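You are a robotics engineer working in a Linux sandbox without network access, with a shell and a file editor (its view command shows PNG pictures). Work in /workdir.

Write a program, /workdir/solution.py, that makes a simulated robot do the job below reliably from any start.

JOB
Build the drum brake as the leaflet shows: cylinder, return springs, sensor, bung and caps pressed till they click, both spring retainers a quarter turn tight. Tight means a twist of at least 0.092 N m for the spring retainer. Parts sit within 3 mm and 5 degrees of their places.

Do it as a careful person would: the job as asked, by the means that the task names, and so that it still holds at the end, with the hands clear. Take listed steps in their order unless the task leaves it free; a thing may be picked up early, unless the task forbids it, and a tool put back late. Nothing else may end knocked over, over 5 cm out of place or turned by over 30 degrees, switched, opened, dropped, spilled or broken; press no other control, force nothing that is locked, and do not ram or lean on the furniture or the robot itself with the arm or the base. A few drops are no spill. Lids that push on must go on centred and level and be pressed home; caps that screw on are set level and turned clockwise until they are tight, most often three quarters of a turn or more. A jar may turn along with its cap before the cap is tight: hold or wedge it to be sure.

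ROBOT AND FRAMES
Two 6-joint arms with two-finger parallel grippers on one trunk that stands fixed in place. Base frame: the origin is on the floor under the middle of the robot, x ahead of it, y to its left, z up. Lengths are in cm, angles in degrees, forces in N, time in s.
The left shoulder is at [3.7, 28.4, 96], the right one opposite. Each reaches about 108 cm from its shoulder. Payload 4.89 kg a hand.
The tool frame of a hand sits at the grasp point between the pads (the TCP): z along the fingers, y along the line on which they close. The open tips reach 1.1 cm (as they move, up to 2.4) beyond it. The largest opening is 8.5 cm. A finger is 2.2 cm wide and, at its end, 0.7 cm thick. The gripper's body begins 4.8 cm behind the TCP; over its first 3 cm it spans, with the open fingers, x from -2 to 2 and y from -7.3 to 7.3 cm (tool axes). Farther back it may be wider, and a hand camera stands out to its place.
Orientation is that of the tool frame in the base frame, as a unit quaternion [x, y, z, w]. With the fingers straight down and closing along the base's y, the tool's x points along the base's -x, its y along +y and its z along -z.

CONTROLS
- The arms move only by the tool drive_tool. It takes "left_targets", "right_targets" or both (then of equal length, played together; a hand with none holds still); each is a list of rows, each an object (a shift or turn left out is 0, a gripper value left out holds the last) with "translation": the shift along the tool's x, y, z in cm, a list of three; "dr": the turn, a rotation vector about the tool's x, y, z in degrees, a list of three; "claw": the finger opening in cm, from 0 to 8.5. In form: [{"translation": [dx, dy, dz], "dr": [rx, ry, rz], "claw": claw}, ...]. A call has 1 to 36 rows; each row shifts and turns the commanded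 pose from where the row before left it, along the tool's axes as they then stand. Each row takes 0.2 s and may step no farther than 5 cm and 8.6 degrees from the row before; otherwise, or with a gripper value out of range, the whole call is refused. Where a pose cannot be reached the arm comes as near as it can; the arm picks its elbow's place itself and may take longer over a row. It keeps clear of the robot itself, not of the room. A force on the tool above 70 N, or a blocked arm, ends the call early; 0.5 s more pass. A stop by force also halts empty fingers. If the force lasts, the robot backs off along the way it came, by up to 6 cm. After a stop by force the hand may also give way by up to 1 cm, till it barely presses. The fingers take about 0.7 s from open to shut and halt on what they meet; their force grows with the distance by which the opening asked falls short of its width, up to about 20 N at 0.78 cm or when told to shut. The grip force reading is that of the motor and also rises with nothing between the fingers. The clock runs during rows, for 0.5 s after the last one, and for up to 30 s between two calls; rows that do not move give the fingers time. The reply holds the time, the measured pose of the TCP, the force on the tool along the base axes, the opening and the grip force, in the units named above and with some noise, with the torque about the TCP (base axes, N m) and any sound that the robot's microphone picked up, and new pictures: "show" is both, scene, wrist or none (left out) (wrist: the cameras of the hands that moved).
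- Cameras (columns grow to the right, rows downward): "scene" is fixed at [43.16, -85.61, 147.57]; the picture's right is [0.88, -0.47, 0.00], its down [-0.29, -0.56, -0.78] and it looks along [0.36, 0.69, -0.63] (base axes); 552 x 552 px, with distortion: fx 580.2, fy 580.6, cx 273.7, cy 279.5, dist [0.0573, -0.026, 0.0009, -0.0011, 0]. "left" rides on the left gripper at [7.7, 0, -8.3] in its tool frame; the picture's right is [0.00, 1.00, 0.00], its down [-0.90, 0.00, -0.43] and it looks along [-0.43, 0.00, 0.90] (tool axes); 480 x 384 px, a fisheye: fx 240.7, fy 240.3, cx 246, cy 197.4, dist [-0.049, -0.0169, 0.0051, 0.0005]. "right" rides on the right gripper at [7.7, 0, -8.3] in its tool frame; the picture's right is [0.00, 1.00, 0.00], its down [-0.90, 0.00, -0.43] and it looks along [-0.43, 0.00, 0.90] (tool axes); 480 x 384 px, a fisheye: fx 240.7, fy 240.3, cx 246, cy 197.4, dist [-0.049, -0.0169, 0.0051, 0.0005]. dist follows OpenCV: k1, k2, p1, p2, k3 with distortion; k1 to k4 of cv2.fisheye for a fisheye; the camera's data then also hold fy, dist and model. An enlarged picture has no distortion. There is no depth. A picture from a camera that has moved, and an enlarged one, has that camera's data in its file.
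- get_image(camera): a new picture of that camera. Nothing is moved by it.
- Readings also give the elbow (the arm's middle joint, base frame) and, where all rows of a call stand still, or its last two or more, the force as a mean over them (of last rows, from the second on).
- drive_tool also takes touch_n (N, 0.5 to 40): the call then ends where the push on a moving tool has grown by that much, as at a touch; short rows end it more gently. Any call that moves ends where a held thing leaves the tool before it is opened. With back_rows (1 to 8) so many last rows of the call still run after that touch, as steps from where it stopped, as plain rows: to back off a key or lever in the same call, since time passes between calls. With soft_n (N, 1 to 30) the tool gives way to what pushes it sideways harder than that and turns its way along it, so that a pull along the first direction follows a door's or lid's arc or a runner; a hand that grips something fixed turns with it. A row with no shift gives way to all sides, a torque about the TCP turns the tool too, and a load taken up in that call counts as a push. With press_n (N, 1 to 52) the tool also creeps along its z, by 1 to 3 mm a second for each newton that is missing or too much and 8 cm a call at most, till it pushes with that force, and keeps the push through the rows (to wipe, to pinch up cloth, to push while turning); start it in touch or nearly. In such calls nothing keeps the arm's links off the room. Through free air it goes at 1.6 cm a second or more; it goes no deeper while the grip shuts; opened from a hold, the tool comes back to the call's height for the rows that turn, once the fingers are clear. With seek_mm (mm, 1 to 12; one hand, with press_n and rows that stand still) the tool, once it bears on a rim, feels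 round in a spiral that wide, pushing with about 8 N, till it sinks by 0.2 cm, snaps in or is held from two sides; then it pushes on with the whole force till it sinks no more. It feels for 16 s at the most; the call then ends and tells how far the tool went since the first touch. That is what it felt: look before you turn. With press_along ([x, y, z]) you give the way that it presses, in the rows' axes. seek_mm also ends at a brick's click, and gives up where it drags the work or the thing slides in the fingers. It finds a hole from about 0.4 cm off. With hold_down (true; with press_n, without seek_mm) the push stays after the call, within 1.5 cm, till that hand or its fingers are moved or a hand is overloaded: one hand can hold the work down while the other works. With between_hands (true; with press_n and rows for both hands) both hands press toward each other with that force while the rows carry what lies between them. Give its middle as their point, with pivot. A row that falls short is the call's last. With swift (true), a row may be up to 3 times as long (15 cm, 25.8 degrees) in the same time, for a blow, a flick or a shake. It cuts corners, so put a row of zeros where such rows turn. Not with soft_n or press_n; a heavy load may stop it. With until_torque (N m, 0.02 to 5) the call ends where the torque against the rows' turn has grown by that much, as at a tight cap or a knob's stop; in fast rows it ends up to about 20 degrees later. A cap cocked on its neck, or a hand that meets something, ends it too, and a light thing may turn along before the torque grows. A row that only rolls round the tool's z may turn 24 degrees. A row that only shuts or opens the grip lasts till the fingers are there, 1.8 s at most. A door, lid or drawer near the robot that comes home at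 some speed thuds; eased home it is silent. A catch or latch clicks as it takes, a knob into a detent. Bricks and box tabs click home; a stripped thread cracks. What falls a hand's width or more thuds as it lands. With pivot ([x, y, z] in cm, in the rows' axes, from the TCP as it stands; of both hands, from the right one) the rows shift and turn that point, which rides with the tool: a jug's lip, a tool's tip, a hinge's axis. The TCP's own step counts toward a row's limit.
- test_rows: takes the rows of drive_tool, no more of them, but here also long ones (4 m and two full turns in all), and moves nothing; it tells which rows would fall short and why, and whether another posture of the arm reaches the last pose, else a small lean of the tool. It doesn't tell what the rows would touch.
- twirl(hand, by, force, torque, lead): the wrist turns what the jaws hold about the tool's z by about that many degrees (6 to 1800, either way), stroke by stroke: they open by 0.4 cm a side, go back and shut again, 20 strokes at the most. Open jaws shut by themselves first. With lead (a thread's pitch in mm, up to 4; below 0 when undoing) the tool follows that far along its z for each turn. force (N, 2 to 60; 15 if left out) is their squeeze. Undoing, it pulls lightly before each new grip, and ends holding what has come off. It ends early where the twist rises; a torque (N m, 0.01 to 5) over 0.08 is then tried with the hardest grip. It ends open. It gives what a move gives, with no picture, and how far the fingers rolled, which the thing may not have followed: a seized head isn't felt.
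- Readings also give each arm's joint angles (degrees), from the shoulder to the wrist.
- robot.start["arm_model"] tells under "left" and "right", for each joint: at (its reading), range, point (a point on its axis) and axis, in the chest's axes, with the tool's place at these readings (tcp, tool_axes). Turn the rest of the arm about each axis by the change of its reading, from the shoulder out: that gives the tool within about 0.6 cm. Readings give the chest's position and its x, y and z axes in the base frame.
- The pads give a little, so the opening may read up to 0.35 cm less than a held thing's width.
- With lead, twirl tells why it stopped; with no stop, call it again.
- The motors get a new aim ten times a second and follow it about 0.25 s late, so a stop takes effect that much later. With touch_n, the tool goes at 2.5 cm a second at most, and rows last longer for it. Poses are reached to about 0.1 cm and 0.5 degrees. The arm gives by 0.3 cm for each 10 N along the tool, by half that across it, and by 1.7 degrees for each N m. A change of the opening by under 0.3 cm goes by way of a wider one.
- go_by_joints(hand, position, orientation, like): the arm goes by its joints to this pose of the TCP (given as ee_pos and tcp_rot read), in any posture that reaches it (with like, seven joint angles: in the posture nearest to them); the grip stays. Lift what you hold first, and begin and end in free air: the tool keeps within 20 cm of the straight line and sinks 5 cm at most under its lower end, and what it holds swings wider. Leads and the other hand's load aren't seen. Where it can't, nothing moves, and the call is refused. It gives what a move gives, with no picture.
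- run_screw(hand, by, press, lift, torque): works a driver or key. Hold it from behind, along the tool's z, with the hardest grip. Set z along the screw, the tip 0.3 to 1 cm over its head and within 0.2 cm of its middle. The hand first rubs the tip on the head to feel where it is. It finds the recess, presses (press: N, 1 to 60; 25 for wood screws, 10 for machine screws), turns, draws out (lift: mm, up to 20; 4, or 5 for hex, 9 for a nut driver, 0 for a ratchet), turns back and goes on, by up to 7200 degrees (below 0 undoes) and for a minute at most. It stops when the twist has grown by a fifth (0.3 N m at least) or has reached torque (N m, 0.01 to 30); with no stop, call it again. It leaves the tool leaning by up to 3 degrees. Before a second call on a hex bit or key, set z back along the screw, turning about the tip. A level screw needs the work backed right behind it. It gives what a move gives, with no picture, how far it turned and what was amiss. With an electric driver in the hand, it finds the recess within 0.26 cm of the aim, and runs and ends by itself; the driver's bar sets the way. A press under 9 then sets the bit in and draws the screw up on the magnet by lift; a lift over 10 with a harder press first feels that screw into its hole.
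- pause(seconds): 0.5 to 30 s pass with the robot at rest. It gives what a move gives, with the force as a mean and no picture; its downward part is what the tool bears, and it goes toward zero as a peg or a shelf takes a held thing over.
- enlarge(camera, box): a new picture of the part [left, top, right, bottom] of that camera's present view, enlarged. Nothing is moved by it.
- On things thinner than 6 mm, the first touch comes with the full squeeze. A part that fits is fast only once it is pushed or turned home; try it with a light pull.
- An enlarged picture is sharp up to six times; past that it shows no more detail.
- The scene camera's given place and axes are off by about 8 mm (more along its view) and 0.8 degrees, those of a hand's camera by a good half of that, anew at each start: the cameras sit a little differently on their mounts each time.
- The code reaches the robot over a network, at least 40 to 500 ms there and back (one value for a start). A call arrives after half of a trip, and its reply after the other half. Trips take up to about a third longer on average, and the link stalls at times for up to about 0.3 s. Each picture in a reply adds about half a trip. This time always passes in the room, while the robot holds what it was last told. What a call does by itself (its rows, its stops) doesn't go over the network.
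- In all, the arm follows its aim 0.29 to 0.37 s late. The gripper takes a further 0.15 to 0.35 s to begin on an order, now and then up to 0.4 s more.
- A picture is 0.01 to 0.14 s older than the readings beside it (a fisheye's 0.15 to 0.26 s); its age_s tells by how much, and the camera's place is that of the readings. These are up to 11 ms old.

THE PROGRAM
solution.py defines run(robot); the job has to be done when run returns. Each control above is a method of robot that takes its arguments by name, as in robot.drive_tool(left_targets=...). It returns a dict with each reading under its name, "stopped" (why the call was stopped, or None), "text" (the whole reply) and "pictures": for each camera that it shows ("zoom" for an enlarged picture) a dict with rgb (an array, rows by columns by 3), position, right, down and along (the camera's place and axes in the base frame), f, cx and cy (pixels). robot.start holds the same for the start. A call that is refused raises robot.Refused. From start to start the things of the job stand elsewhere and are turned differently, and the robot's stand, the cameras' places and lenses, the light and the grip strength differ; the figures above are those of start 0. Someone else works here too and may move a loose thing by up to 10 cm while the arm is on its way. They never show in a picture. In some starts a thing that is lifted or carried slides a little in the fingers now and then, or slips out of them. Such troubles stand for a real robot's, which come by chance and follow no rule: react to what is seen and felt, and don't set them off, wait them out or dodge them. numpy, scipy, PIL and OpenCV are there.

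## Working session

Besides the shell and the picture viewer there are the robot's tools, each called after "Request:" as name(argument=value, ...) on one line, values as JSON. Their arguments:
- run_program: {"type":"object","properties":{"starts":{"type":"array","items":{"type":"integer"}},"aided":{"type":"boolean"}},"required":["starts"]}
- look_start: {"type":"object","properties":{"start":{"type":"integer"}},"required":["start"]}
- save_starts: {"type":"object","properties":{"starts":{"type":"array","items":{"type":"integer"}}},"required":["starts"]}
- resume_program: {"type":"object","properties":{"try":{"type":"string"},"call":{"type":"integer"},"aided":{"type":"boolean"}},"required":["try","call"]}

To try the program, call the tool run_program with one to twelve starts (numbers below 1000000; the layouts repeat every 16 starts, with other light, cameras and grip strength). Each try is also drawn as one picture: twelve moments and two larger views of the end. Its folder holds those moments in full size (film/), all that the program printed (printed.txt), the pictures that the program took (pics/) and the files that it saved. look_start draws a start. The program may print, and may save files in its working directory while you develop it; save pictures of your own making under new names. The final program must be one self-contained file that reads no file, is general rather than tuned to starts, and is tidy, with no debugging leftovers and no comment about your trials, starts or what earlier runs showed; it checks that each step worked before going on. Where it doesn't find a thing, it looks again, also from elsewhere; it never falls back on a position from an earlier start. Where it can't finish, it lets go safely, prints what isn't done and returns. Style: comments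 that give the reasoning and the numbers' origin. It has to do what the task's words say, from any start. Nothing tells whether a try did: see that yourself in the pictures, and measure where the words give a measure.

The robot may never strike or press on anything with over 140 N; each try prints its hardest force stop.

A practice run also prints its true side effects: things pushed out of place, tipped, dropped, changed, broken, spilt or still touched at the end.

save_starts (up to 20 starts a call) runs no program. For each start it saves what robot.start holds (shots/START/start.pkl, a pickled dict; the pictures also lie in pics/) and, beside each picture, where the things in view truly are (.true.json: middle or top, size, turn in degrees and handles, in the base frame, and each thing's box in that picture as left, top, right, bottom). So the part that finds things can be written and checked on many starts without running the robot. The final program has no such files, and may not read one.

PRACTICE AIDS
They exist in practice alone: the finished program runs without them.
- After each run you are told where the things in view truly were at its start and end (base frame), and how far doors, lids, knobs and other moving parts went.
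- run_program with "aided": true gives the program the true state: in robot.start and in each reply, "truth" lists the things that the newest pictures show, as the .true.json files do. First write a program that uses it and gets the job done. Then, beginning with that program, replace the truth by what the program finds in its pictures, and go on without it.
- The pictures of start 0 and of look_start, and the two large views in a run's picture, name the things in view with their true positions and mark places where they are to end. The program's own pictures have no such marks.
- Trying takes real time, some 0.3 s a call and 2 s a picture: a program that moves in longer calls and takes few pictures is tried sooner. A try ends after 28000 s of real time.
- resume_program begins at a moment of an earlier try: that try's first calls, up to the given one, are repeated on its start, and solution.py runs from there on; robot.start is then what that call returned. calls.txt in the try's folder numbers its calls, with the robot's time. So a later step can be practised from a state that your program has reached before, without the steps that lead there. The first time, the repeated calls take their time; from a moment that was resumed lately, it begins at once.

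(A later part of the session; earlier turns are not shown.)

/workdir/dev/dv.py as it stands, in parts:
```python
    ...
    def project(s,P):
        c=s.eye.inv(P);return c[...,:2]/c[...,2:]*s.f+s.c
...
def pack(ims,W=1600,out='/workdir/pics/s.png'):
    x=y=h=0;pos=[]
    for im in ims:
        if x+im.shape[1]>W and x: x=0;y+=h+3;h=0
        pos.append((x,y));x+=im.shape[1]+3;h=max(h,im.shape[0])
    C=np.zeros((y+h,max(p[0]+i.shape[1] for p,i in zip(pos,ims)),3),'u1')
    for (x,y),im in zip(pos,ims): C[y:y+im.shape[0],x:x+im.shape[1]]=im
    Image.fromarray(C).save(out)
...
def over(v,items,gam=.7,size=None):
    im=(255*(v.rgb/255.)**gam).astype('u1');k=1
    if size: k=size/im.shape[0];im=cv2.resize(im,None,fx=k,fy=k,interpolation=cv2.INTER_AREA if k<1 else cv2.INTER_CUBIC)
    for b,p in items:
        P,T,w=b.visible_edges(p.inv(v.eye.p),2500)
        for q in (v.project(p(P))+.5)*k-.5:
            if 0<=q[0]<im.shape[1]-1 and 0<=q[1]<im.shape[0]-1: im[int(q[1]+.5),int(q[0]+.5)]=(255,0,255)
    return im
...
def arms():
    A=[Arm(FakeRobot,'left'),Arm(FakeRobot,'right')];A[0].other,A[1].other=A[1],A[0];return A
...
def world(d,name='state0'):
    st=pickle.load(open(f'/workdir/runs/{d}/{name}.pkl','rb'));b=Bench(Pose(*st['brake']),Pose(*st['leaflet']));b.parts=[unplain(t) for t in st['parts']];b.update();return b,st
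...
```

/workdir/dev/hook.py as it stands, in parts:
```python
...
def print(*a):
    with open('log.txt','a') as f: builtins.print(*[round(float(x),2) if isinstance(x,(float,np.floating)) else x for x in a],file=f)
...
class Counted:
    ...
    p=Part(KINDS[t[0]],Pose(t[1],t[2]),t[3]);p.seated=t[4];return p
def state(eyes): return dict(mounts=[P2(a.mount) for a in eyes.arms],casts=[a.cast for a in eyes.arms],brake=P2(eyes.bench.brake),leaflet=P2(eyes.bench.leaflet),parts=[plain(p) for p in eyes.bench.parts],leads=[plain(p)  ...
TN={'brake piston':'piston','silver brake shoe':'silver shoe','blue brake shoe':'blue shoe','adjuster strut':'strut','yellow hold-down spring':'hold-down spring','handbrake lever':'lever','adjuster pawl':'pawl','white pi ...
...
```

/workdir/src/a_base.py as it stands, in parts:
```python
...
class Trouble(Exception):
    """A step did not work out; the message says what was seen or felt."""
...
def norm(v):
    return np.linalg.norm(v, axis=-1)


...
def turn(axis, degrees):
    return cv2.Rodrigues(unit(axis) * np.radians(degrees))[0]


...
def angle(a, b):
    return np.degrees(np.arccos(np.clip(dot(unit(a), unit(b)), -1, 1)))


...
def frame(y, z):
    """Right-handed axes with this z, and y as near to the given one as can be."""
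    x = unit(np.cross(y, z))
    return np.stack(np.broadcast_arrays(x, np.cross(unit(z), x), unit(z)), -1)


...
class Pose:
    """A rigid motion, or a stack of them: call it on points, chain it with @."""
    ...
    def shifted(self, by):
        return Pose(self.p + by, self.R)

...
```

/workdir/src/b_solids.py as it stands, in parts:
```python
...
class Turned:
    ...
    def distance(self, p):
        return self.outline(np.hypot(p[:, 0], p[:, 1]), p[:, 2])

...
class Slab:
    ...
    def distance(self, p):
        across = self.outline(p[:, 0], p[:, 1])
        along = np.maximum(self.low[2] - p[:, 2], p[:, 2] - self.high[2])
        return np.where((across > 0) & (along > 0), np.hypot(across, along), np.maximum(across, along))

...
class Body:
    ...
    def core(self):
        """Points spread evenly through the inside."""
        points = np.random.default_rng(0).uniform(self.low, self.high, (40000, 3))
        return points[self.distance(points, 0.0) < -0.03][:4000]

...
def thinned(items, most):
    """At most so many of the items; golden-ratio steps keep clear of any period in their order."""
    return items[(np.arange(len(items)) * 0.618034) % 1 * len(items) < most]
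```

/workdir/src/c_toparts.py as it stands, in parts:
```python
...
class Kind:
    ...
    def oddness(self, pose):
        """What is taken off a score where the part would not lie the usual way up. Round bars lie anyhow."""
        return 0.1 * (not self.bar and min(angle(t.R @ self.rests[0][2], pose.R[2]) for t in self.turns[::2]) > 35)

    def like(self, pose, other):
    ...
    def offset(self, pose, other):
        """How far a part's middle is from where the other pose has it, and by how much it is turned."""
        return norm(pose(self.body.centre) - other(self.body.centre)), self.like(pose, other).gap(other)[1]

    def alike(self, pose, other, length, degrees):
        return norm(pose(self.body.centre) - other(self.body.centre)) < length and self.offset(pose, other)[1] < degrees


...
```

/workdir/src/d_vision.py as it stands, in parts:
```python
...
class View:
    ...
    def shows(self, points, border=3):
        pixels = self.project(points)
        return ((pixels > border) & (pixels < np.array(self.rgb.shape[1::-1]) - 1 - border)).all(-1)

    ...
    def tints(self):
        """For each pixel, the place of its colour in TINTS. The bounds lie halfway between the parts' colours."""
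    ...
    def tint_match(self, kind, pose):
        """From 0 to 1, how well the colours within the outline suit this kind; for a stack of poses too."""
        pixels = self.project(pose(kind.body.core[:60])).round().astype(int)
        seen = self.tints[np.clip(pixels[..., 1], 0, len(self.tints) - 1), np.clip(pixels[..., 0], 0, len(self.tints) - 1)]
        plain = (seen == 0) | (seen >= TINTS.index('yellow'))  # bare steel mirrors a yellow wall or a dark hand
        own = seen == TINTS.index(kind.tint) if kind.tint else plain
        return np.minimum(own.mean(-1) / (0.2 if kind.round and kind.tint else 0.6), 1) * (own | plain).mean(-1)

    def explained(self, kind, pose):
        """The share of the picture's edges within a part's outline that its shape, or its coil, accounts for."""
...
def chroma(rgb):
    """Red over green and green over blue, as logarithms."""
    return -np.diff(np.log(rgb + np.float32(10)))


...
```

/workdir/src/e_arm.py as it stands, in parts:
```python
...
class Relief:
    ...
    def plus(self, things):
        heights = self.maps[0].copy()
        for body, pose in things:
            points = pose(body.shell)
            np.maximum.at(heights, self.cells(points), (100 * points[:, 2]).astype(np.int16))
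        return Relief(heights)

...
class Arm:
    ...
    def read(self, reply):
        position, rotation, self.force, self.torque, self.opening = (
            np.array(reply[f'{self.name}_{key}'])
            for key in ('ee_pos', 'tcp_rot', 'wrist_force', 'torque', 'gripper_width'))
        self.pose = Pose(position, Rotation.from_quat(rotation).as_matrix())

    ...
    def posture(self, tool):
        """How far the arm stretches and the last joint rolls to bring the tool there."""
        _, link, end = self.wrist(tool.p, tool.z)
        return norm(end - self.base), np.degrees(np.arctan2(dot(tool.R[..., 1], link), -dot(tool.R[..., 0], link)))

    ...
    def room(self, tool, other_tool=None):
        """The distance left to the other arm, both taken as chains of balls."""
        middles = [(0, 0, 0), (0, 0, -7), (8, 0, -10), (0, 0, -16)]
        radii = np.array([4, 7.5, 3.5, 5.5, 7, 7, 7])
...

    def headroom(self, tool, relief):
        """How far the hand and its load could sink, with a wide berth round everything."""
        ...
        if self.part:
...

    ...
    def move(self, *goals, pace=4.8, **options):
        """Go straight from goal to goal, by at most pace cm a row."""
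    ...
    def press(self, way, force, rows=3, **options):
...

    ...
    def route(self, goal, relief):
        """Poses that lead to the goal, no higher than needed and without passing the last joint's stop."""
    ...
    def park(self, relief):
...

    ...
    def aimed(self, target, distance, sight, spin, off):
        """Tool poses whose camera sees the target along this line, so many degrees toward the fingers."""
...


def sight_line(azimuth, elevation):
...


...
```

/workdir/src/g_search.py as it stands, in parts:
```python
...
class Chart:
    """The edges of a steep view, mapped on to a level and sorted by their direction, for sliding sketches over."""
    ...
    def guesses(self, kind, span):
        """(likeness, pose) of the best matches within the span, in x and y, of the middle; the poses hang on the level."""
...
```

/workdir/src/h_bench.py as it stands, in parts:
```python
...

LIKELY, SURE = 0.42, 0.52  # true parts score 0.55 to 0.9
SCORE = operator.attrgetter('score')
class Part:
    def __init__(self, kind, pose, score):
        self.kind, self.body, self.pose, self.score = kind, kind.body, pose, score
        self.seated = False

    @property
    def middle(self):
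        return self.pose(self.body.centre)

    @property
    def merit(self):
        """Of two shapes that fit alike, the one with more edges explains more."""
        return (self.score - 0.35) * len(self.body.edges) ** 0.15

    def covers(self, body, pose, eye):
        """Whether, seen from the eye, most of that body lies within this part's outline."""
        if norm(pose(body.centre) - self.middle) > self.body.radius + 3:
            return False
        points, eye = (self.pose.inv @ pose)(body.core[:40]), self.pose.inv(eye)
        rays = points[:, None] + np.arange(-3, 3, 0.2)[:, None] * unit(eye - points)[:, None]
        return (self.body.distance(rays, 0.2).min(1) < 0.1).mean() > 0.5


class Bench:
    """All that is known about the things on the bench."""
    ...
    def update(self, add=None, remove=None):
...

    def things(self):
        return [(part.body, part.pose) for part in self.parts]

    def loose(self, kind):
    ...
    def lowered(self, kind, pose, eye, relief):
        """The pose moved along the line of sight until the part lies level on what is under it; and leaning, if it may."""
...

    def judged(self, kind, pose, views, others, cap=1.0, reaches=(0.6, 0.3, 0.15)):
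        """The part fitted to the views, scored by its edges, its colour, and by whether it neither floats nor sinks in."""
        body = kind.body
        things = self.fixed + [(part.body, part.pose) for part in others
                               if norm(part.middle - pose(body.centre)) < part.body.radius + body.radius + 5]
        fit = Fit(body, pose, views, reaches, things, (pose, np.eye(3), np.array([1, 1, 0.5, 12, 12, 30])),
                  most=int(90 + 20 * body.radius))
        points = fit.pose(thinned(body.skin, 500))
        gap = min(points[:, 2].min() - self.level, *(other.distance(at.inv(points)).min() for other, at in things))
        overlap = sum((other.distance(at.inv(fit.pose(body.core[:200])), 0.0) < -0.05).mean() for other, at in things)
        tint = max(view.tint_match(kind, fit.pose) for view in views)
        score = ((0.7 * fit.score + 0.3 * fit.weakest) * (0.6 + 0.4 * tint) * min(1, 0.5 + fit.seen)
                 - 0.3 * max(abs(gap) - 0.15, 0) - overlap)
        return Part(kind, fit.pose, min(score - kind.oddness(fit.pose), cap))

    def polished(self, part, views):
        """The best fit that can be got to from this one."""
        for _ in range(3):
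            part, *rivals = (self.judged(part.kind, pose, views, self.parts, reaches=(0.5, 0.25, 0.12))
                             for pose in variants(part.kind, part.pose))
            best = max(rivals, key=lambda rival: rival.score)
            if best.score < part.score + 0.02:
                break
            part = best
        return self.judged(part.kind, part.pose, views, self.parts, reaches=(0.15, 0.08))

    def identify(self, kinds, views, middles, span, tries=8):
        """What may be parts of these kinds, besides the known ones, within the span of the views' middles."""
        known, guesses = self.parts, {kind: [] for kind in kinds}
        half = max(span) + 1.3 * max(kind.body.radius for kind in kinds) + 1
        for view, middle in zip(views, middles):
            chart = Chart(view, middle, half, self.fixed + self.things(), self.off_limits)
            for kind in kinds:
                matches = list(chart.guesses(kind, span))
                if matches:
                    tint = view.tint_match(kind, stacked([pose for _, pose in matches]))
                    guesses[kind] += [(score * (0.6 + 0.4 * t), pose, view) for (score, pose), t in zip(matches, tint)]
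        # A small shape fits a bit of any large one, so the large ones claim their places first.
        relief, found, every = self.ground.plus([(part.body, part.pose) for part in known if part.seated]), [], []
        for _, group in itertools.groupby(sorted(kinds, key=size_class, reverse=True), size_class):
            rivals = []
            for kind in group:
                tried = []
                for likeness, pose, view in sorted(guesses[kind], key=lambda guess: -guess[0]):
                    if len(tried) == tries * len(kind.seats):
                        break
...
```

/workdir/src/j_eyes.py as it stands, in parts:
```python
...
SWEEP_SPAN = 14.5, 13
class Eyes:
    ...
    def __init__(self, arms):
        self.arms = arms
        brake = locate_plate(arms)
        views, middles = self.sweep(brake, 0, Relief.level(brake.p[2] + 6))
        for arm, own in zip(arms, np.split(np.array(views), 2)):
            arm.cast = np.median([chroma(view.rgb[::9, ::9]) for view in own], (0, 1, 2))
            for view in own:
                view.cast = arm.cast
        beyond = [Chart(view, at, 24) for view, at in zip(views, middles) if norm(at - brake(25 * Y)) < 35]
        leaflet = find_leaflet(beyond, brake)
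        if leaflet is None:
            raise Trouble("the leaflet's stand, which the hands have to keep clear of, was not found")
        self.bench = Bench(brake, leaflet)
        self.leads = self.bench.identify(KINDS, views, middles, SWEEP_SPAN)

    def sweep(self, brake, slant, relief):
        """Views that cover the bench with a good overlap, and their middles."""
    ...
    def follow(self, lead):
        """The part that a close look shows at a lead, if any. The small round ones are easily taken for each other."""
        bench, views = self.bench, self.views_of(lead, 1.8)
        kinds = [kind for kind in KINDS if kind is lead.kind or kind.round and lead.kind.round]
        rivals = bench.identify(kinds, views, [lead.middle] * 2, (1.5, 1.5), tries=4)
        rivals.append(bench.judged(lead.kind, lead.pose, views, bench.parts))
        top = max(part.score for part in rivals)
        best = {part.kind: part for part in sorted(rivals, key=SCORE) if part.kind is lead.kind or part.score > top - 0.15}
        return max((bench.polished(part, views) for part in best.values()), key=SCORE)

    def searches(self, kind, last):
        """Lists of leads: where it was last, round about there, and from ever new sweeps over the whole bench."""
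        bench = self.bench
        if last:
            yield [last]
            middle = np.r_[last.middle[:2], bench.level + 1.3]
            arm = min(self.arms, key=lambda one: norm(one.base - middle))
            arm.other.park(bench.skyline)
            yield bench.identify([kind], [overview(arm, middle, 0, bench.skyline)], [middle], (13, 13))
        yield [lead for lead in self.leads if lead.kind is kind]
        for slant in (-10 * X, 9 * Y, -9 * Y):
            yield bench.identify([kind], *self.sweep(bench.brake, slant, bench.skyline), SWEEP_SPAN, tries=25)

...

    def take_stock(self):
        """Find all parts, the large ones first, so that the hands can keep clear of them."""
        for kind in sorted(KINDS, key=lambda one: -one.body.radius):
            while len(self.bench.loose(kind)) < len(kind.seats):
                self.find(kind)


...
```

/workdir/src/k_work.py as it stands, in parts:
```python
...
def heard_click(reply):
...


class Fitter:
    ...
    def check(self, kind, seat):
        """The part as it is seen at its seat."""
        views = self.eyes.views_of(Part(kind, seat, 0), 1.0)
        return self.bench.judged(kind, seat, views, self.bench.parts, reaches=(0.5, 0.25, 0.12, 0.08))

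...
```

View /workdir/pics/s.png

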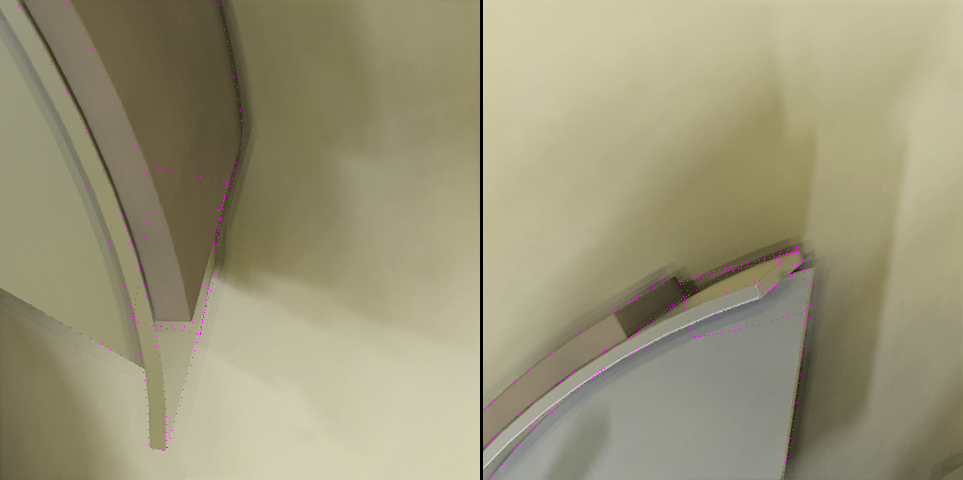

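```bash
cd /workdir; cp -r src /tmp/src_bak1; ./dv <<'E'
s=open('/workdir/src/h_bench.py').read()
i=s.index('        # A small shape fits a bit');
s=s[:i]+'''        relief, found = self.ground.plus([(part.body, part.pose) for part in self.parts if part.seated]), []
        for kind in kinds:
            tried = []
            for likeness, pose, view in sorted(guesses[kind], key=lambda guess: -guess[0]):
                if len(tried) < tries and not any(part.covers(kind.body, pose, view.eye.p) for part in self.parts):
                    poses = self.lowered(kind, pose, view.eye.p, relief)
                    if not any(kind.alike(poses[0], other, 0.7, 25) for other in tried):
                        tried.append(poses[0])
                        middle = poses[0](kind.body.centre)
                        near = sorted((v for v in views if v is view or v.shows(middle, 15)), key=lambda v: norm(v.eye.p - middle))
                        found += [self.judged(kind, pose, near[:3], likeness + 0.05) for pose in poses]
        return found
'''
open('/workdir/src/h_bench.py','w').write(s)
sub('h_',"known, guesses = self.parts, {kind: [] for kind in kinds}","guesses = {kind: [] for kind in kinds}")
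sub('h_',"span, tries=8)","span, tries=20)")
sub('h_',"def judged(self, kind, pose, views, others, cap","def judged(self, kind, pose, views, cap")
sub('h_',"for part in others\n","for part in self.parts\n")
sub('h_',"pose, views, self.parts, reaches=(0.5","pose, views, reaches=(0.5")
sub('h_',"""        return self.judged(part.kind, part.pose, views, self.parts, reaches=(0.15, 0.08))
""","""        part = self.judged(part.kind, part.pose, views, reaches=(0.15, 0.08))
        if part.kind.round:  # so simple a shape may fit by chance, but then it leaves other edges unexplained
            part.score += 0.3 * (np.mean([view.explained(part.kind, part.pose) for view in views]) - 0.8)
        else:
            part.score += part.kind.oddness(part.pose)
        return part
""")
sub('h_',"best = max(rivals, key=lambda rival: rival.score)","best = max(rivals, key=SCORE)")
sub('h_','''    @property
    def merit(self):
        """Of two shapes that fit alike, the one with more edges explains more."""
        return (self.score - 0.35) * len(self.body.edges) ** 0.15

''','')
sub('h_',"LIKELY, SURE = 0.42, 0.52  # true","SURE = 0.52  # true")
sub('c_top',"""        return 0.1 * (not self.bar and min(angle(t.R @ self.rests[0][2], pose.R[2]) for t in self.turns[::2]) > 35)
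""","""        tilt = angle(np.array([same.R for same in self.turns]) @ self.rests[0][2], pose.R[2]).min()
        return 0.0 if self.bar else np.interp(tilt, (8, 25), (0, 0.1))
""")
sub('j_',"        self.leads = self.bench.identify(KINDS, views, middles, SWEEP_SPAN)\n","        self.swept = views, middles\n")
s=open('/workdir/src/j_eyes.py').read()
i=s.index('        yield [lead for lead in self.leads');j=s.index('    def take_stock')
s=s[:i]+'''        yield bench.identify([kind], *self.swept, SWEEP_SPAN)
        for slant in (-10 * X, 9 * Y, -9 * Y):
            self.swept = self.sweep(bench.brake, slant, bench.skyline)
            yield bench.identify([kind], *self.swept, SWEEP_SPAN, tries=30)

    def find(self, kind, last=None):
        """Find a loose part of this kind that is not yet known; last is where it was lost sight of."""
        bench, tried, seen = self.bench, [], []
        for searched, leads in enumerate(self.searches(kind, last), -2 * bool(last)):
            for lead in sorted(leads, key=SCORE, reverse=True):
                if (lead is last or lead.score > 0.25) and not (
                        any(norm(lead.middle - other.middle) < 1.2 for other in tried)
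                        or any(part.covers(lead.body, lead.pose, lead.middle + 40 * Z) for part in bench.parts)):
                    part = self.follow(lead)
                    tried += [lead] * (lead is not last)
                    seen += [part] * (part.kind is kind)
                    if part.score > SURE:
                        bench.update(add=part)
                        if part.kind is kind:
                            return part
            # The longer nothing better turns up, the likelier it is that a doubtful find was right.
            part = max(seen, key=SCORE, default=None)
            if part and part.score > SURE - 0.04 * searched:
                bench.update(add=part)
                return part
        raise Trouble('it was not found')

'''+s[j:]
s=s.replace("bench.judged(lead.kind, lead.pose, views, bench.parts)","bench.judged(lead.kind, lead.pose, views)").replace("(1.5, 1.5), tries=4","(1.5, 1.5), tries=6")
open('/workdir/src/j_eyes.py','w').write(s)
sub('k_',"views, self.bench.parts, reaches","views, reaches")
b,st=world('015_start0','state162');A=arms()
for a,m in zip(A,st['mounts']): a.mount=Pose(*m)
for arm in A:
  for rad in (1,3,7,11):
    other=arm.other;arm.pose=Pose(b.brake((0,-3,13)),frame(arm.side*X,-Z));other.pose=other.home
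    post = other.aimed(arm.pose.p-2*Z, max(18, 2.9 * rad), sight_line(90 * arm.side, 32), 90 + 90 * arm.side, 0)
    path=other.route(post,b.skyline)
    print(arm.name,rad,post.p,post.z,other.posture(post),other.headroom(post,b.skyline),other.room(post),other.room(path).min(), arm.posture(arm.pose))
E
sed -i 's/,leads=\[plain(p) for p in eyes.leads\]//' dev/hook.py; sed -i 's/;e.leads=\[unplain(t) for t in st\[.leads.\]\]/;e.swept=[],[]/' dev/t_build.py
```

```text
left 1 [ 77.468  -5.622 100.135] [ 0.     0.848 -0.53 ] (64.119499020463, -86.30185923122768) 16.157978134768626 -5.925174261211135 -5.925174261211134 (74.59869999319356, 68.21841127843211)
left 3 [ 77.468  -5.622 100.135] [ 0.     0.848 -0.53 ] (64.119499020463, -86.30185923122768) 16.157978134768626 -5.925174261211135 -5.925174261211134 (74.59869999319356, 68.21841127843211)
left 7 [ 77.468  -7.572 101.353] [ 0.     0.848 -0.53 ] (64.16037166164506, -89.23625411433598) 17.376792442504993 -3.6261230613274007 -3.626123061327399 (74.59869999319356, 68.21841127843211)
left 11 [ 77.468 -17.409 107.5  ] [ 0.     0.848 -0.53 ] (66.02856950008031, -104.00879980026683) 24.398238795182863 6.735489632899871 6.735489632899871 (74.59869999319356, 68.21841127843211)
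right 1 [77.341  2.963 99.629] [ 0.    -0.848 -0.53 ] (64.38936912942307, 82.34568380590794) 15.652198687480933 -6.757009528951398 -6.7570095289514 (73.60683412236237, -69.52052959333642)
right 3 [77.341  2.963 99.629] [ 0.    -0.848 -0.53 ] (64.38936912942307, 82.34568380590794) 15.652198687480933 -6.757009528951398 -6.7570095289514 (73.60683412236237, -69.52052959333642)
right 7 [ 77.341   4.913 100.848] [ 0.    -0.848 -0.53 ] (64.30556036968568, 85.23533851515897) 16.8710129952173 -4.458198711677136 -4.458198711677136 (73.60683412236237, -69.52052959333642)
right 11 [ 77.341  14.75  106.995] [ 0.    -0.848 -0.53 ] (65.58285410572128, 100.0981225497637) 23.89245934789517 6.278003151837115 6.278003151837115 (73.60683412236237, -69.52052959333642)
```

```bash
cd /workdir; ./dv <<'E'
b,st=world('015_start0','state162');A=arms()
for a,m in zip(A,st['mounts']): a.mount=Pose(*m)
for hub in ((80.5,4),(85.5,-11),(85.5,4)):
 b=Bench(Pose((*hub,77),b.brake.R),b.leaflet)
 for arm in A:
  for rad in (1,3,7,11):
    other=arm.other;arm.pose=Pose(b.brake((-3*arm.side,-7,14)),turn(Z,-arm.side*min(5*rad,40))@frame(arm.side*X,-Z));other.pose=other.home
    post = other.aimed(arm.pose.p-2*Z, max(18, 2.9 * rad), sight_line(90 * arm.side, 32), 90 - 90 * arm.side, 0)
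    path=other.route(post,b.skyline)
    print(arm.name,rad,post.p,np.array([*other.posture(post),other.headroom(post,b.skyline),other.room(post),other.room(path).min(), *arm.posture(arm.pose)]).round(1))
E
```

```text
left 1 [73.517 -5.921 87.847] [58.1 93.4  3.9  4.9  4.9 67.6 77.7]
left 3 [73.517 -5.921 87.847] [58.1 93.4  3.9  4.9  4.9 67.6 87.7]
left 7 [73.517 -7.872 89.066] [ 57.9  90.3   5.1   5.8   5.8  67.6 107.7]
left 11 [ 73.517 -17.709  95.213] [ 58.3  74.7  14.7  13.4  13.4  67.6 112.7]
right 1 [73.651 13.161 87.47 ] [ 57.2 -81.9   3.5   4.3   4.3  71.5 -72.1]
right 3 [73.651 13.161 87.47 ] [ 57.2 -81.9   3.5   4.3   4.3  71.5 -82.1]
right 7 [73.651 15.112 88.689] [  57.2  -78.8    4.7    5.4    5.4   71.5 -102.1]
right 11 [73.651 24.949 94.836] [  59.1  -64.2   14.3   12.7   12.7   71.5 -107.1]
left 1 [ 78.517 -20.921  87.847] [62.1 71.2  3.9  4.9  4.9 79.4 69.2]
left 3 [ 78.517 -20.921  87.847] [62.1 71.2  3.9  4.9  4.9 79.4 79.2]
left 7 [ 78.517 -22.872  89.066] [62.4 68.6  5.1  5.8  5.8 79.4 99.2]
left 11 [ 78.517 -32.709  95.213] [ 65.5  56.5  14.7  13.4  13.4  79.4 104.2]
right 1 [78.651 -1.839 87.47 ] [  65.4 -104.3    3.5    4.3    4.3   69.3  -83.8]
right 3 [78.651 -1.839 87.47 ] [  65.4 -104.3    3.5    4.3    4.3   69.3  -93.8]
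right 7 [78.651  0.112 88.689] [  64.8 -101.6    4.7    5.4    5.4   69.3 -113.8]
right 11 [78.651  9.949 94.836] [  63.5  -87.2   14.3   12.7   12.7   69.3 -118.8]
left 1 [78.517 -5.921 87.847] [63.1 93.2  3.9  4.9  4.9 72.  78.8]
left 3 [78.517 -5.921 87.847] [63.1 93.2  3.9  4.9  4.9 72.  88.8]
left 7 [78.517 -7.872 89.066] [ 62.8  90.3   5.1   5.8   5.8  72.  108.8]
left 11 [ 78.517 -17.709  95.213] [ 63.2  75.8  14.7  13.4  13.4  72.  113.8]
right 1 [78.651 13.161 87.47 ] [ 62.2 -82.4   3.5   4.3   4.3  75.7 -73.5]
right 3 [78.651 13.161 87.47 ] [ 62.2 -82.4   3.5   4.3   4.3  75.7 -83.5]
right 7 [78.651 15.112 88.689] [  62.2  -79.6    4.7    5.4    5.4   75.7 -103.5]
right 11 [78.651 24.949 94.836] [  63.9  -65.9   14.3   12.7   12.7   75.7 -108.5]
```

```bash
cd /workdir; ./dv <<'E'
sub('k_',"station = Pose(self.bench.brake((0, -3, 13)), frame(arm.side * X, -Z))","station = Pose(self.bench.brake((-5 * arm.side, -7, 13)),\n                       turn(Z, -arm.side * min(5 * kind.body.radius, 40)) @ frame(arm.side * X, -Z))")
sub('k_',"90 + 90 * arm.side, 0)","90 - 90 * arm.side, 0)")
E
cat > solution.py <<'E'
RESUME=None;STOP='none'
exec(open('/workdir/dev/hook.py').read())
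exec(open('/workdir/dev/t_build.py').read())
E
```

```text
(no output)
```

Request:
run_program(starts=[0], aided=true)

```text
start 0: the program ran to its end; ended at 553 s after 225 calls; force stops 0; side effects: db piston1 is still touched; picture: runs/016_start0/film.png
truly, at the start (base frame, cm): brake piston middle [77.3, 47.5, 75.2], turned 116.0 degrees; brake piston middle [61.2, 45.0, 75.2], turned -76.0 degrees; silver brake shoe middle [83.1, 12.5, 75.9], turned -99.0 degrees; blue brake shoe middle [73.5, -14.8, 75.9], turned -130.0 degrees; adjuster strut middle [79.5, 36.5, 76.7], turned -90.0 degrees; yellow hold-down spring middle [85.7, -58.2, 75.1], turned 80.0 degrees; yellow hold-down spring middle [93.4, -19.8, 75.1], turned -131.0 degrees; handbrake lever middle [103.8, -40.3, 74.6], turned 40.0 degrees; adjuster pawl middle [89.6, -36.8, 75.3], turned 86.0 degrees; wheel cylinder middle [101.3, 30.0, 76.1], turned -99.0 degrees; red return spring middle [83.6, 36.2, 75.5], turned -96.0 degrees; green return spring middle [95.4, 43.6, 75.2], turned -157.0 degrees; spring retainer middle [73.6, -50.9, 74.4], turned 51.0 degrees; spring retainer middle [77.7, -28.1, 74.4], turned 73.0 degrees; white pivot cap middle [87.8, -51.7, 74.5], turned -141.0 degrees; white pivot cap middle [92.4, -50.2, 74.5], turned 119.0 degrees
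truly, at the end (base frame, cm): brake piston middle [77.3, 47.5, 75.2], turned 116.0 degrees; brake piston middle [73.3, 2.7, 87.7], turned 80.0 degrees; silver brake shoe middle [83.1, 12.5, 75.9], turned -99.0 degrees; blue brake shoe middle [73.5, -14.8, 75.9], turned -130.0 degrees; adjuster strut middle [79.5, 36.5, 76.7], turned -90.0 degrees; yellow hold-down spring middle [85.7, -58.2, 75.1], turned 80.0 degrees; yellow hold-down spring middle [93.4, -19.8, 75.1], turned -131.0 degrees; handbrake lever middle [103.8, -40.3, 74.6], turned 40.0 degrees; adjuster pawl middle [89.6, -36.8, 75.3], turned 86.0 degrees; wheel cylinder middle [89.3, -1.0, 78.5], turned -90.0 degrees; red return spring middle [83.6, 36.2, 75.5], turned -96.0 degrees; green return spring middle [95.4, 43.6, 75.2], turned -157.0 degrees; spring retainer middle [73.6, -50.9, 74.4], turned 51.0 degrees; spring retainer middle [77.7, -28.1, 74.4], turned 73.0 degrees; white pivot cap middle [87.8, -51.7, 74.5], turned -141.0 degrees; white pivot cap middle [92.4, -50.2, 74.5], turned 119.0 degrees
```

```bash
cd /workdir; cat runs/016_start0/log.txt
```

```text
  follow blue sho 0.36 -> blue sho 0.34 [82.41 12.47 75.92]
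  follow blue sho 0.36 -> blue sho 0.35 [82.39 12.47 75.96]
  follow blue sho 0.29 -> blue sho 0.79 [ 73.46 -14.76  75.95]
  follow silver s 0.75 -> silver s 0.61 [83.11 12.43 75.92]
  follow strut 0.77 -> strut 0.78 [79.5  36.51 76.74]
  follow red retu 0.77 -> red retu 0.77 [83.65 36.2  75.56]
  follow lever 0.66 -> lever 0.66 [103.78 -40.36  74.65]
  follow green re 0.8 -> green re 0.76 [95.43 43.56 75.2 ]
  follow pawl 0.79 -> pawl 0.73 [ 89.61 -36.84  75.28]
  follow wheel cy 0.57 -> wheel cy 0.28 [101.29  30.    76.08]
  follow wheel cy 0.53 -> wheel cy 0.13 [ 57.38 -10.11  76.72]
  follow wheel cy 0.52 -> wheel cy 0.01 [ 57.44 -13.05  77.07]
  follow wheel cy 0.38 -> wheel cy 0.0 [100.9   28.46  76.49]
  follow wheel cy 0.29 -> wheel cy 0.14 [ 57.39 -21.23  76.76]
  follow wheel cy 0.6 -> wheel cy 0.76 [105.42  38.78  76.1 ]
  follow sensor 0.68 -> sensor 0.87 [65.71 14.2  76.  ]
  follow piston 0.68 -> piston 0.89 [61.24 45.03 75.26]
  follow piston 0.55 -> piston 0.83 [77.3  47.49 75.23]
  follow hold-dow 0.59 -> hold-dow 0.78 [ 85.71 -58.17  75.06]
  follow hold-dow 0.36 -> hold-dow 0.81 [ 93.41 -19.81  75.05]
  follow bung 0.51 -> spring r 0.66 [ 73.55 -50.86  74.51]
  follow bung 0.44 -> pivot ca 0.9 [ 92.36 -50.23  74.52]
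  follow bung 0.42 -> bung 0.8 [ 67.25 -39.85  76.19]
  follow spring r 0.47 -> spring r 0.74 [ 77.7  -28.09  74.49]
  follow pivot ca 0.65 -> pivot ca 0.83 [ 87.79 -51.73  74.51]
== wheel cylinder 192 468.1
  pre left [ 0.35 -0.06 -0.94] 4.7 0.75 1.0 (0.02251934784020659, 0.2765356955133902)
  insp 0.65 0.53 0.89 [-0.06  0.05  0.03] [ 3.3   0.41 -0.11] w 2.66
  step seat
   start [-0.12  0.03  0.83] 0.1 [-0.  -0.4 -0.6] [ 0.   -0.01 -0.01] None 
   down [ 0.04 -0.01  0.1 ] 0.58 [2.3 2.2 0. ] [-0.11 -0.06 -0.02] None 
   p8 [ 0.06 -0.01 -0.15] 0.57 [ 3.2  -0.81  5.5 ] [-0.06  0.    0.01] None 
   p15 [ 0.06 -0.01 -0.15] 0.63 [ 1.3 -2.5 14.8] [-0.03  0.07 -0.01] None 
   p25 [ 0.05  0.02 -0.35] 0.63 [ 0.4 -2.6 22. ] [0.02 0.16 0.02] None 
   p35 [ 0.04  0.11 -0.82] 0.67 [ 0.4 -0.2 33.5] [ 0.1   0.38 -0.04] None 
  check 0.79 [-0.01  0.04 -0.04] [ 1.48 -0.19  0.12]
== piston 218 532.2
  pre left [ 0.14  0.12 -0.98] 4.6 0.9 1.0 (0.031827755434601535, 0.06680296714400163)
Traceback (most recent call last):
  File "<string>", line 18, in run
  File "/workdir/src/k_work.py", line 168, in fit
    self.inspect(arm)
    ~~~~~~~~~~~~^^^^^
  File "/workdir/src/k_work.py", line 89, in inspect
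    other.travel(post.shifted(max(1.5 - other.headroom(post, skyline), 0) * Z), skyline, claw=WIDE_OPEN, rest=2)
    ~~~~~~~~~~~~^^^^^^^^^^^^^^^^^^^^^^^^^^^^^^^^^^^^^^^^^^^^^^^^^^^^^^^^^^^^^^^^^^^^^^^^^^^^^^^^^^^^^^^^^^^^^^^^
  File "/workdir/src/e_arm.py", line 191, in travel
    raise Trouble('the arms are in each other\'s way')
<run_path>.Trouble: the arms are in each other's way
```

```bash
cd /workdir; ls runs/016_start0 | grep -v pkl; sed -n 195,222p runs/016_start0/calls.txt | cut -c1-200; grep -ril "click" runs/016_start0 --include=*.txt --include=*.json | head; ./dv <<'E'
b,st=world('016_start0','state192');true=b.parts[0];b.parts=[];b.update()
vs,mids=sweep('016_start0',st,b)
L=b.identify([SHOES[0]],vs,mids,SWEEP_SPAN)
for p in sorted(L,key=SCORE)[-5:]: print(p.score,p.middle,p.kind.offset(p.pose,true.pose))
near = sorted((v for v in vs if v.shows(true.middle, 15)), key=lambda v: norm(v.eye.p - true.middle))
p=b.judged(SHOES[0],true.pose,near[:3]);print(p.score,p.kind.offset(p.pose,true.pose),true.pose.z)
for v,m in zip(vs,mids):
    c=Chart(v,m,30,b.fixed,b.off_limits)
    print([(round(s,2),np.round(SHOES[0].offset(q,true.pose),1)) for s,q in c.guesses(SHOES[0],SWEEP_SPAN) if norm(q(true.body.centre)-true.middle)<3])
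pack([over(v,[(p.body,p.pose)]) for v in near])
E
```

```text
calls.txt
film
film.png
log.txt
pics
printed.txt
solution.py
195 480.2 s drive_tool
196 481.7 s drive_tool
197 483.6 s drive_tool
198 485.8 s drive_tool
199 489.9 s drive_tool
200 494.8 s drive_tool
201 494.9 s enlarge
202 495.2 s enlarge
203 500.4 s drive_tool
204 502.7 s drive_tool
205 504.9 s drive_tool
206 506.0 s drive_tool
207 507.9 s drive_tool
208 509.8 s drive_tool
209 511.6 s drive_tool
210 513.5 s drive_tool
211 515.3 s drive_tool
212 518.1 s drive_tool
213 519.9 s drive_tool
214 522.4 s drive_tool
215 522.6 s enlarge
216 527.4 s drive_tool
217 532.2 s drive_tool
218 532.4 s enlarge
219 538.0 s drive_tool
220 538.1 s enlarge
221 540.3 s drive_tool
222 541.8 s drive_tool
0.279793096801657 [81.016 12.265 75.761] (28.05950106828605, 179.76867508441424)
0.2812232420164445 [86.216 11.281 76.16 ] (28.995798747621244, 170.89685570649866)
0.2885361532326325 [ 71.861 -11.736  75.952] (3.417304267103178, 33.188666344069425)
0.36025995368641084 [83.047 12.433 75.792] (28.832006211390294, 179.4777569620966)
0.36356212087631806 [79.593 11.724 76.051] (27.182755048615277, 107.94028034634127)
0.3627177117996443 (0.20002070688304438, 2.4664693204787085) [-0.001 -0.001  1.   ]
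[]
[]
[]
[]
[]
[]
[(0.45, array([ 2. , 22.4])), (0.87, array([0.6, 0.3])), (0.81, array([0.9, 2.9])), (0.6, array([  2.9, 180. ])), (0.72, array([  0.6, 180. ])), (0.74, array([  1.5, 180. ]))]
[]
[]
[]
[]
[]
```

View /workdir/pics/s.png

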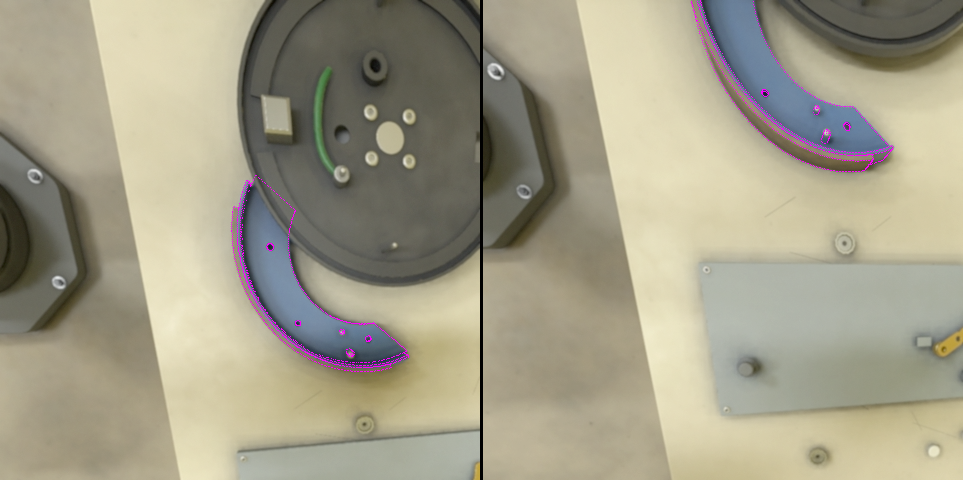

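```bash
cd /workdir; ./dv <<'E'
b,st=world('016_start0','state192');true=b.parts[0];b.parts=[];b.update()
vs,mids=sweep('016_start0',st,b)
views = sorted((v for v in vs if v.shows(true.middle, 15)), key=lambda v: norm(v.eye.p - true.middle))
kind=SHOES[0];body=kind.body;things=b.fixed
c=Chart(vs[6],mids[6],30,b.fixed,b.off_limits)
g=max(c.guesses(kind,SWEEP_SPAN),key=lambda g:g[0])[1]
for pose in [true.pose]+b.lowered(kind,g,vs[6].eye.p,b.ground):
 for reaches in ((.6,.3,.15),(.15,)):
  fit = Fit(body, pose, views, reaches, things, (pose, np.eye(3), np.array([1, 1, 0.5, 12, 12, 30])),most=int(90 + 20 * body.radius))
  points = fit.pose(thinned(body.skin, 500))
  gap = (points[:, 2].min() - b.level, *(other.distance(at.inv(points)).min() for other, at in things))
  overlap = sum((other.distance(at.inv(fit.pose(body.core[:200])), 0.0) < -0.05).mean() for other, at in things)
  print(np.array([*kind.offset(pose,true.pose),fit.score,fit.weakest,fit.seen,*gap,overlap]),[v.tint_match(kind,fit.pose) for v in views])
v=views[0];px=v.project(true.pose(body.core[:60])).round().astype(int);print(v.tints[px[:,1],px[:,0]]);print((chroma(v.rgb[px[:,1],px[:,0]])-v.cast).T.round(2))
E
```

```text
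[ 0.     0.     0.525  0.407  0.835 -0.573  0.29   1.2    0.   ] [1.0, 0.611111111111111]
[ 0.     0.     0.6    0.498  0.837 -0.164  0.29   1.2    0.   ] [1.0, 0.611111111111111]
[ 0.164  0.339  0.511  0.4    0.832 -0.857  0.32   1.2    0.   ] [1.0, 0.638888888888889]
[ 0.164  0.339  0.321  0.28   0.835 -0.131  0.44   1.2    0.   ] [1.0, 0.611111111111111]
[4 4 4 0 4 4 0 0 0 4 4 4 4 4 4 4 6 4 4 4 4 4 4 0 4 4 4 4 4 4 4 0 4 4 0 4 4 4 0 4 0 4 0 4 4 4 4 4 4 4 4 0 4 4 4 4 0 0 4 0]
[[-0.25 -0.18 -0.3  -0.02 -0.32 -0.31  0.01  0.03  0.08 -0.21 -0.24 -0.3  -0.3  -0.18 -0.24 -0.31 -0.06 -0.2  -0.24 -0.29 -0.31 -0.25 -0.3   0.03 -0.31 -0.28 -0.24
  -0.31 -0.13 -0.3  -0.32  0.04 -0.28 -0.2   0.05 -0.19 -0.18 -0.25  0.04 -0.18 -0.09 -0.18  0.04 -0.15 -0.26 -0.18 -0.22 -0.32 -0.3  -0.22 -0.23 -0.07 -0.27 -0.2
  -0.21 -0.31 -0.02  0.06 -0.26  0.07]
 [-0.41 -0.36 -0.42 -0.11 -0.39 -0.37 -0.09 -0.08  0.1  -0.38 -0.42 -0.34 -0.34 -0.36 -0.33 -0.33 -0.16 -0.38 -0.37 -0.39 -0.43 -0.42 -0.45 -0.05 -0.38 -0.41 -0.42
  -0.43 -0.32 -0.34 -0.39 -0.05 -0.41 -0.36 -0.05 -0.27 -0.36 -0.41  0.06 -0.23 -0.16 -0.31 -0.03 -0.33 -0.42 -0.31 -0.28 -0.43 -0.41 -0.39 -0.25 -0.19 -0.4  -0.37
  -0.38 -0.37 -0.17  0.02 -0.27  0.01]]
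```

```bash
cd /workdir; ./dv <<'E'
sub('h_',"cap=1.0, reaches=(0.6, 0.3, 0.15)):","cap=1.0, give=LOOSE, reaches=(0.6, 0.3, 0.15)):")
sub('h_',"(pose, np.eye(3), np.array([1, 1, 0.5, 12, 12, 30])),\n                  most","(pose, np.eye(3), give), most")
sub('h_',"likeness + 0.05) for pose in poses]","likeness + 0.05, give) for pose in poses for give in (LOOSE, RESTING)]")
sub('h_',"SCORE = op","LOOSE, RESTING = (1, 1, 0.5, 12, 12, 30), (1, 1, 0.005, 0.05, 0.05, 30)  # how far a fit may move a part\nSCORE = op")
E
cat > dev/t_x.py <<'E'
def run(robot):
  try:
    robot=Counted(robot)
    A=[Arm(robot,'left'),Arm(robot,'right')];A[0].other,A[1].other=A[1],A[0]
    a=A[0]
    print(robot.start['text']);print(list(robot.start))
    def log(w,r): print(w,a.pose.p,a.force,a.torque,[(k,r[k]) for k in r if k not in robot.start],repr(r['text'][-150:]))
    for i in range(6): log('d',a.move(a.pose.shifted(-.15*Z),pace=.1,touch_n=4))
    for f in (8,15,20,25,30): log(f,a.press(-Z,f,rows=8))
    log('pull',a.press(Z,5,rows=8))
    log('pull',a.press(Z,5,rows=8))
  except Exception: print(traceback.format_exc())
E
cat > solution.py <<'E'
RESUME=('016_start0',204);STOP='none'
exec(open('/workdir/dev/hook.py').read())
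exec(open('/workdir/dev/t_build.py').read())
exec(open('/workdir/dev/t_x.py').read())
E
```

```text
(no output)
```

Request:
resume_program(try="016_start0", call=204)

```text
start 0: the program ran to its end; ended at 528 s after 13 calls; force stops 0; side effects: db cylinder is still touched; picture: runs/017_start0/film.png
truly, at the start (base frame, cm): brake piston middle [77.3, 47.5, 75.2], turned 116.0 degrees; brake piston middle [61.2, 45.0, 75.2], turned -76.0 degrees; silver brake shoe middle [83.1, 12.5, 75.9], turned -99.0 degrees; blue brake shoe middle [73.5, -14.8, 75.9], turned -130.0 degrees; adjuster strut middle [79.5, 36.5, 76.7], turned -90.0 degrees; yellow hold-down spring middle [85.7, -58.2, 75.1], turned 80.0 degrees; yellow hold-down spring middle [93.4, -19.8, 75.1], turned -131.0 degrees; handbrake lever middle [103.8, -40.3, 74.6], turned 40.0 degrees; adjuster pawl middle [89.6, -36.8, 75.3], turned 86.0 degrees; wheel cylinder middle [101.3, 30.0, 76.1], turned -99.0 degrees; red return spring middle [83.6, 36.2, 75.5], turned -96.0 degrees; green return spring middle [95.4, 43.6, 75.2], turned -157.0 degrees; spring retainer middle [73.6, -50.9, 74.4], turned 51.0 degrees; spring retainer middle [77.7, -28.1, 74.4], turned 73.0 degrees; white pivot cap middle [87.8, -51.7, 74.5], turned -141.0 degrees; white pivot cap middle [92.4, -50.2, 74.5], turned 119.0 degrees
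truly, at the end (base frame, cm): brake piston middle [77.3, 47.5, 75.2], turned 116.0 degrees; brake piston middle [61.2, 45.0, 75.2], turned -76.0 degrees; silver brake shoe middle [83.1, 12.5, 75.9], turned -99.0 degrees; blue brake shoe middle [73.5, -14.8, 75.9], turned -130.0 degrees; adjuster strut middle [79.5, 36.5, 76.7], turned -90.0 degrees; yellow hold-down spring middle [85.7, -58.2, 75.1], turned 80.0 degrees; yellow hold-down spring middle [93.4, -19.8, 75.1], turned -131.0 degrees; handbrake lever middle [103.8, -40.3, 74.6], turned 40.0 degrees; adjuster pawl middle [89.6, -36.8, 75.3], turned 86.0 degrees; wheel cylinder middle [89.3, -1.0, 78.4], turned -90.0 degrees; red return spring middle [83.6, 36.2, 75.5], turned -96.0 degrees; green return spring middle [95.4, 43.6, 75.2], turned -157.0 degrees; spring retainer middle [73.6, -50.9, 74.4], turned 51.0 degrees; spring retainer middle [77.7, -28.1, 74.4], turned 73.0 degrees; white pivot cap middle [87.8, -51.7, 74.5], turned -141.0 degrees; white pivot cap middle [92.4, -50.2, 74.5], turned 119.0 degrees
```

```bash
cd /workdir; cat $(ls -d runs/*|tail -1)/log.txt
```

```text
time_s: 502.7
left_ee_pos: [88.67, -1.04, 84.66]
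left_tcp_rot: [0.696, 0.7, 0.111, 0.115]
left_wrist_force: [-0.5, -0.3, -1.6]
left_torque: [-0.02, -0.02, 0.01]
left_gripper_width: 2.65
left_gripper_force: 19.9
left_joint angles: [20.9, 63.5, 0.0, 41.8, 122.7, 96.2, -69.9]
left_elbow: [41.08, 27.55, 115.19]
right_ee_pos: [57.94, -41.97, 103.88]
right_tcp_rot: [0.0, 1.0, 0.001, 0.002]
right_wrist_force: [1.0, 0.2, -0.7]
right_torque: [0.04, 0.0, -0.01]
right_gripper_width: 8.53
right_gripper_force: 0.1
right_joint angles: [-15.0, 3.1, 0.0, 102.3, 105.6, 89.9, -15.0]
right_elbow: [8.08, -41.89, 138.36]
left joints allow a turn about the tool's z of: [100.0, -240.0]
chest position: [0.0, 0.0, 96.01]
chest axes: [[1.0, 0.0, -0.0001], [0.0, 1.0, 0.0], [0.0001, 0.0, 1.0]]
['stopped', 'text', 'time_s', 'left_ee_pos', 'left_tcp_rot', 'left_wrist_force', 'left_torque', 'left_gripper_width', 'left_gripper_force', 'left_joint angles', 'left_elbow', 'right_ee_pos', 'right_tcp_rot', 'right_wrist_force', 'right_torque', 'right_gripper_width', 'right_gripper_force', 'right_joint angles', 'right_elbow', "left joints allow a turn about the tool's z of", 'chest position', 'chest axes', 'pictures', 'arm_model']
d [88.66 -0.99 84.45] [-1.1 -0.5 -1.5] [ 0.    0.   -0.01] [] "llow a turn about the tool's z of: [100.0, -240.0]\nchest position: [-0.01, 0.0, 96.01]\nchest axes: [[1.0, 0.0, 0.0], [0.0, 1.0, 0.0], [0.0, 0.0, 1.0]]"
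d [88.65 -0.99 84.32] [-0.3  0.2 -1.7] [-0.03  0.03 -0.01] [] "llow a turn about the tool's z of: [100.0, -240.0]\nchest position: [-0.01, 0.0, 96.01]\nchest axes: [[1.0, 0.0, 0.0], [0.0, 1.0, 0.0], [0.0, 0.0, 1.0]]"
d [88.66 -1.   84.15] [-0.4  0.4 -0.5] [ 0.   -0.01 -0.02] [] "llow a turn about the tool's z of: [100.0, -240.0]\nchest position: [-0.01, 0.0, 96.01]\nchest axes: [[1.0, 0.0, 0.0], [0.0, 1.0, 0.0], [0.0, 0.0, 1.0]]"
d [88.69 -0.99 83.99] [ 0.2 -0.3 -1. ] [-0.02  0.    0.01] [] "llow a turn about the tool's z of: [100.0, -240.0]\nchest position: [-0.01, 0.0, 96.01]\nchest axes: [[1.0, 0.0, 0.0], [0.0, 1.0, 0.0], [0.0, 0.0, 1.0]]"
d [88.67 -0.99 83.86] [ 0.7 -0.2 -1.8] [0.04 0.01 0.  ] [] "llow a turn about the tool's z of: [100.0, -240.0]\nchest position: [-0.01, 0.0, 96.01]\nchest axes: [[1.0, 0.0, 0.0], [0.0, 1.0, 0.0], [0.0, 0.0, 1.0]]"
d [88.7  -0.98 83.71] [-1.1 -0.4 -1.6] [0.02 0.03 0.01] [] "llow a turn about the tool's z of: [100.0, -240.0]\nchest position: [-0.01, 0.0, 96.01]\nchest axes: [[1.0, 0.0, 0.0], [0.0, 1.0, 0.0], [0.0, 0.0, 1.0]]"
8 [88.68 -0.97 81.18] [-0.6 -0.4  1.6] [-0.02  0.04  0.  ] [('left_mean force', [0.13, 0.15, -0.26]), ('right_mean force', [0.16, 0.06, -0.09])] "turn about the tool's z of: [100.0, -240.0]\nchest position: [-0.02, 0.0, 96.01]\nchest axes: [[1.0, 0.0, 0.0001], [0.0, 1.0, 0.0], [-0.0001, 0.0, 1.0]]"
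15 [88.69 -0.98 81.18] [-1.5  1.  14.4] [0.03 0.09 0.02] [('left_mean force', [-2.56, 1.36, 12.12]), ('right_mean force', [-0.03, -0.13, 0.2])] "turn about the tool's z of: [100.0, -240.0]\nchest position: [-0.05, 0.0, 96.01]\nchest axes: [[1.0, 0.0, 0.0005], [0.0, 1.0, 0.0], [-0.0005, 0.0, 1.0]]"
20 [88.84 -0.98 80.42] [ 4.8 -1.1  7.8] [ 0.   -0.05 -0.07] [('left_mean force', [-0.94, 0.92, 15.7]), ('right_mean force', [-0.05, -0.11, 0.02]), ('heard', 'snap')] "he tool's z of: [100.0, -240.0]\nchest position: [-0.02, 0.0, 96.01]\nchest axes: [[1.0, 0.0, 0.0001], [0.0, 1.0, 0.0], [-0.0001, 0.0, 1.0]]\nheard: snap"
25 [88.88 -0.99 80.21] [ 2.1  2.  22.4] [ 0.05  0.12 -0.06] [('left_mean force', [1.81, 1.29, 20.63]), ('right_mean force', [-0.06, 0.07, 0.2])] "turn about the tool's z of: [100.0, -240.0]\nchest position: [-0.06, 0.0, 96.01]\nchest axes: [[1.0, 0.0, 0.0006], [0.0, 1.0, 0.0], [-0.0006, 0.0, 1.0]]"
30 [88.95 -1.01 79.84] [ 4.  -0.6 30.7] [ 0.1   0.21 -0.05] [('left_mean force', [3.45, 0.75, 26.65]), ('right_mean force', [0.02, -0.1, 0.04])] "urn about the tool's z of: [100.0, -240.0]\nchest position: [-0.07, -0.0, 95.99]\nchest axes: [[1.0, 0.0, 0.0008], [0.0, 1.0, 0.0], [-0.0008, 0.0, 1.0]]"
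pull [88.87 -0.94 80.37] [ 8.7 -2.5 -3.6] [-0.03  0.12 -0.02] [('left_mean force', [9.57, -2.35, 3.16]), ('right_mean force', [0.02, 0.29, 0.07])] "out the tool's z of: [100.0, -240.0]\nchest position: [0.03, -0.01, 96.0]\nchest axes: [[1.0, 0.0, -0.0003], [0.0, 1.0, 0.0001], [0.0003, -0.0001, 1.0]]"
pull [88.88 -0.94 80.38] [10.4 -3.3 -4.6] [-0.01  0.1  -0.02] [('left_mean force', [10.43, -2.92, -5.66]), ('right_mean force', [0.08, 0.09, 0.01])] "out the tool's z of: [100.0, -240.0]\nchest position: [0.04, -0.01, 96.0]\nchest axes: [[1.0, 0.0, -0.0004], [0.0, 1.0, 0.0001], [0.0004, -0.0001, 1.0]]"
```

```bash
cd /workdir; ./dv <<'E'
sub('k_',"return 'click' in reply['text'].lower()","return 'snap' in reply.get('heard', '')")
sub('k_',"'CLICK' * heard_click(reply)","reply.get('heard', '')")
sub('k_',"        station = Pose(self","        other.park(skyline)\n        station = Pose(self")
sub('k_',"(15, 25, 35):","(12, 16, 20, 25, 30, 35):")
sub('k_',"                    print(reply['text'][-200:])\n","")
sub('k_',"            print(reply['text'])\n","            print(reply['text'][-300:])\n")
E
cat > solution.py <<'E'
RESUME=('016_start0',192);STOP='none'
exec(open('/workdir/dev/hook.py').read())
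exec(open('/workdir/dev/t_build.py').read())
E
cat > lg <<'E'
#!/bin/bash
cd /workdir; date; cat $(ls -d runs/*|tail -1)/log.txt
E
chmod +x lg
```

```text
(no output)
```

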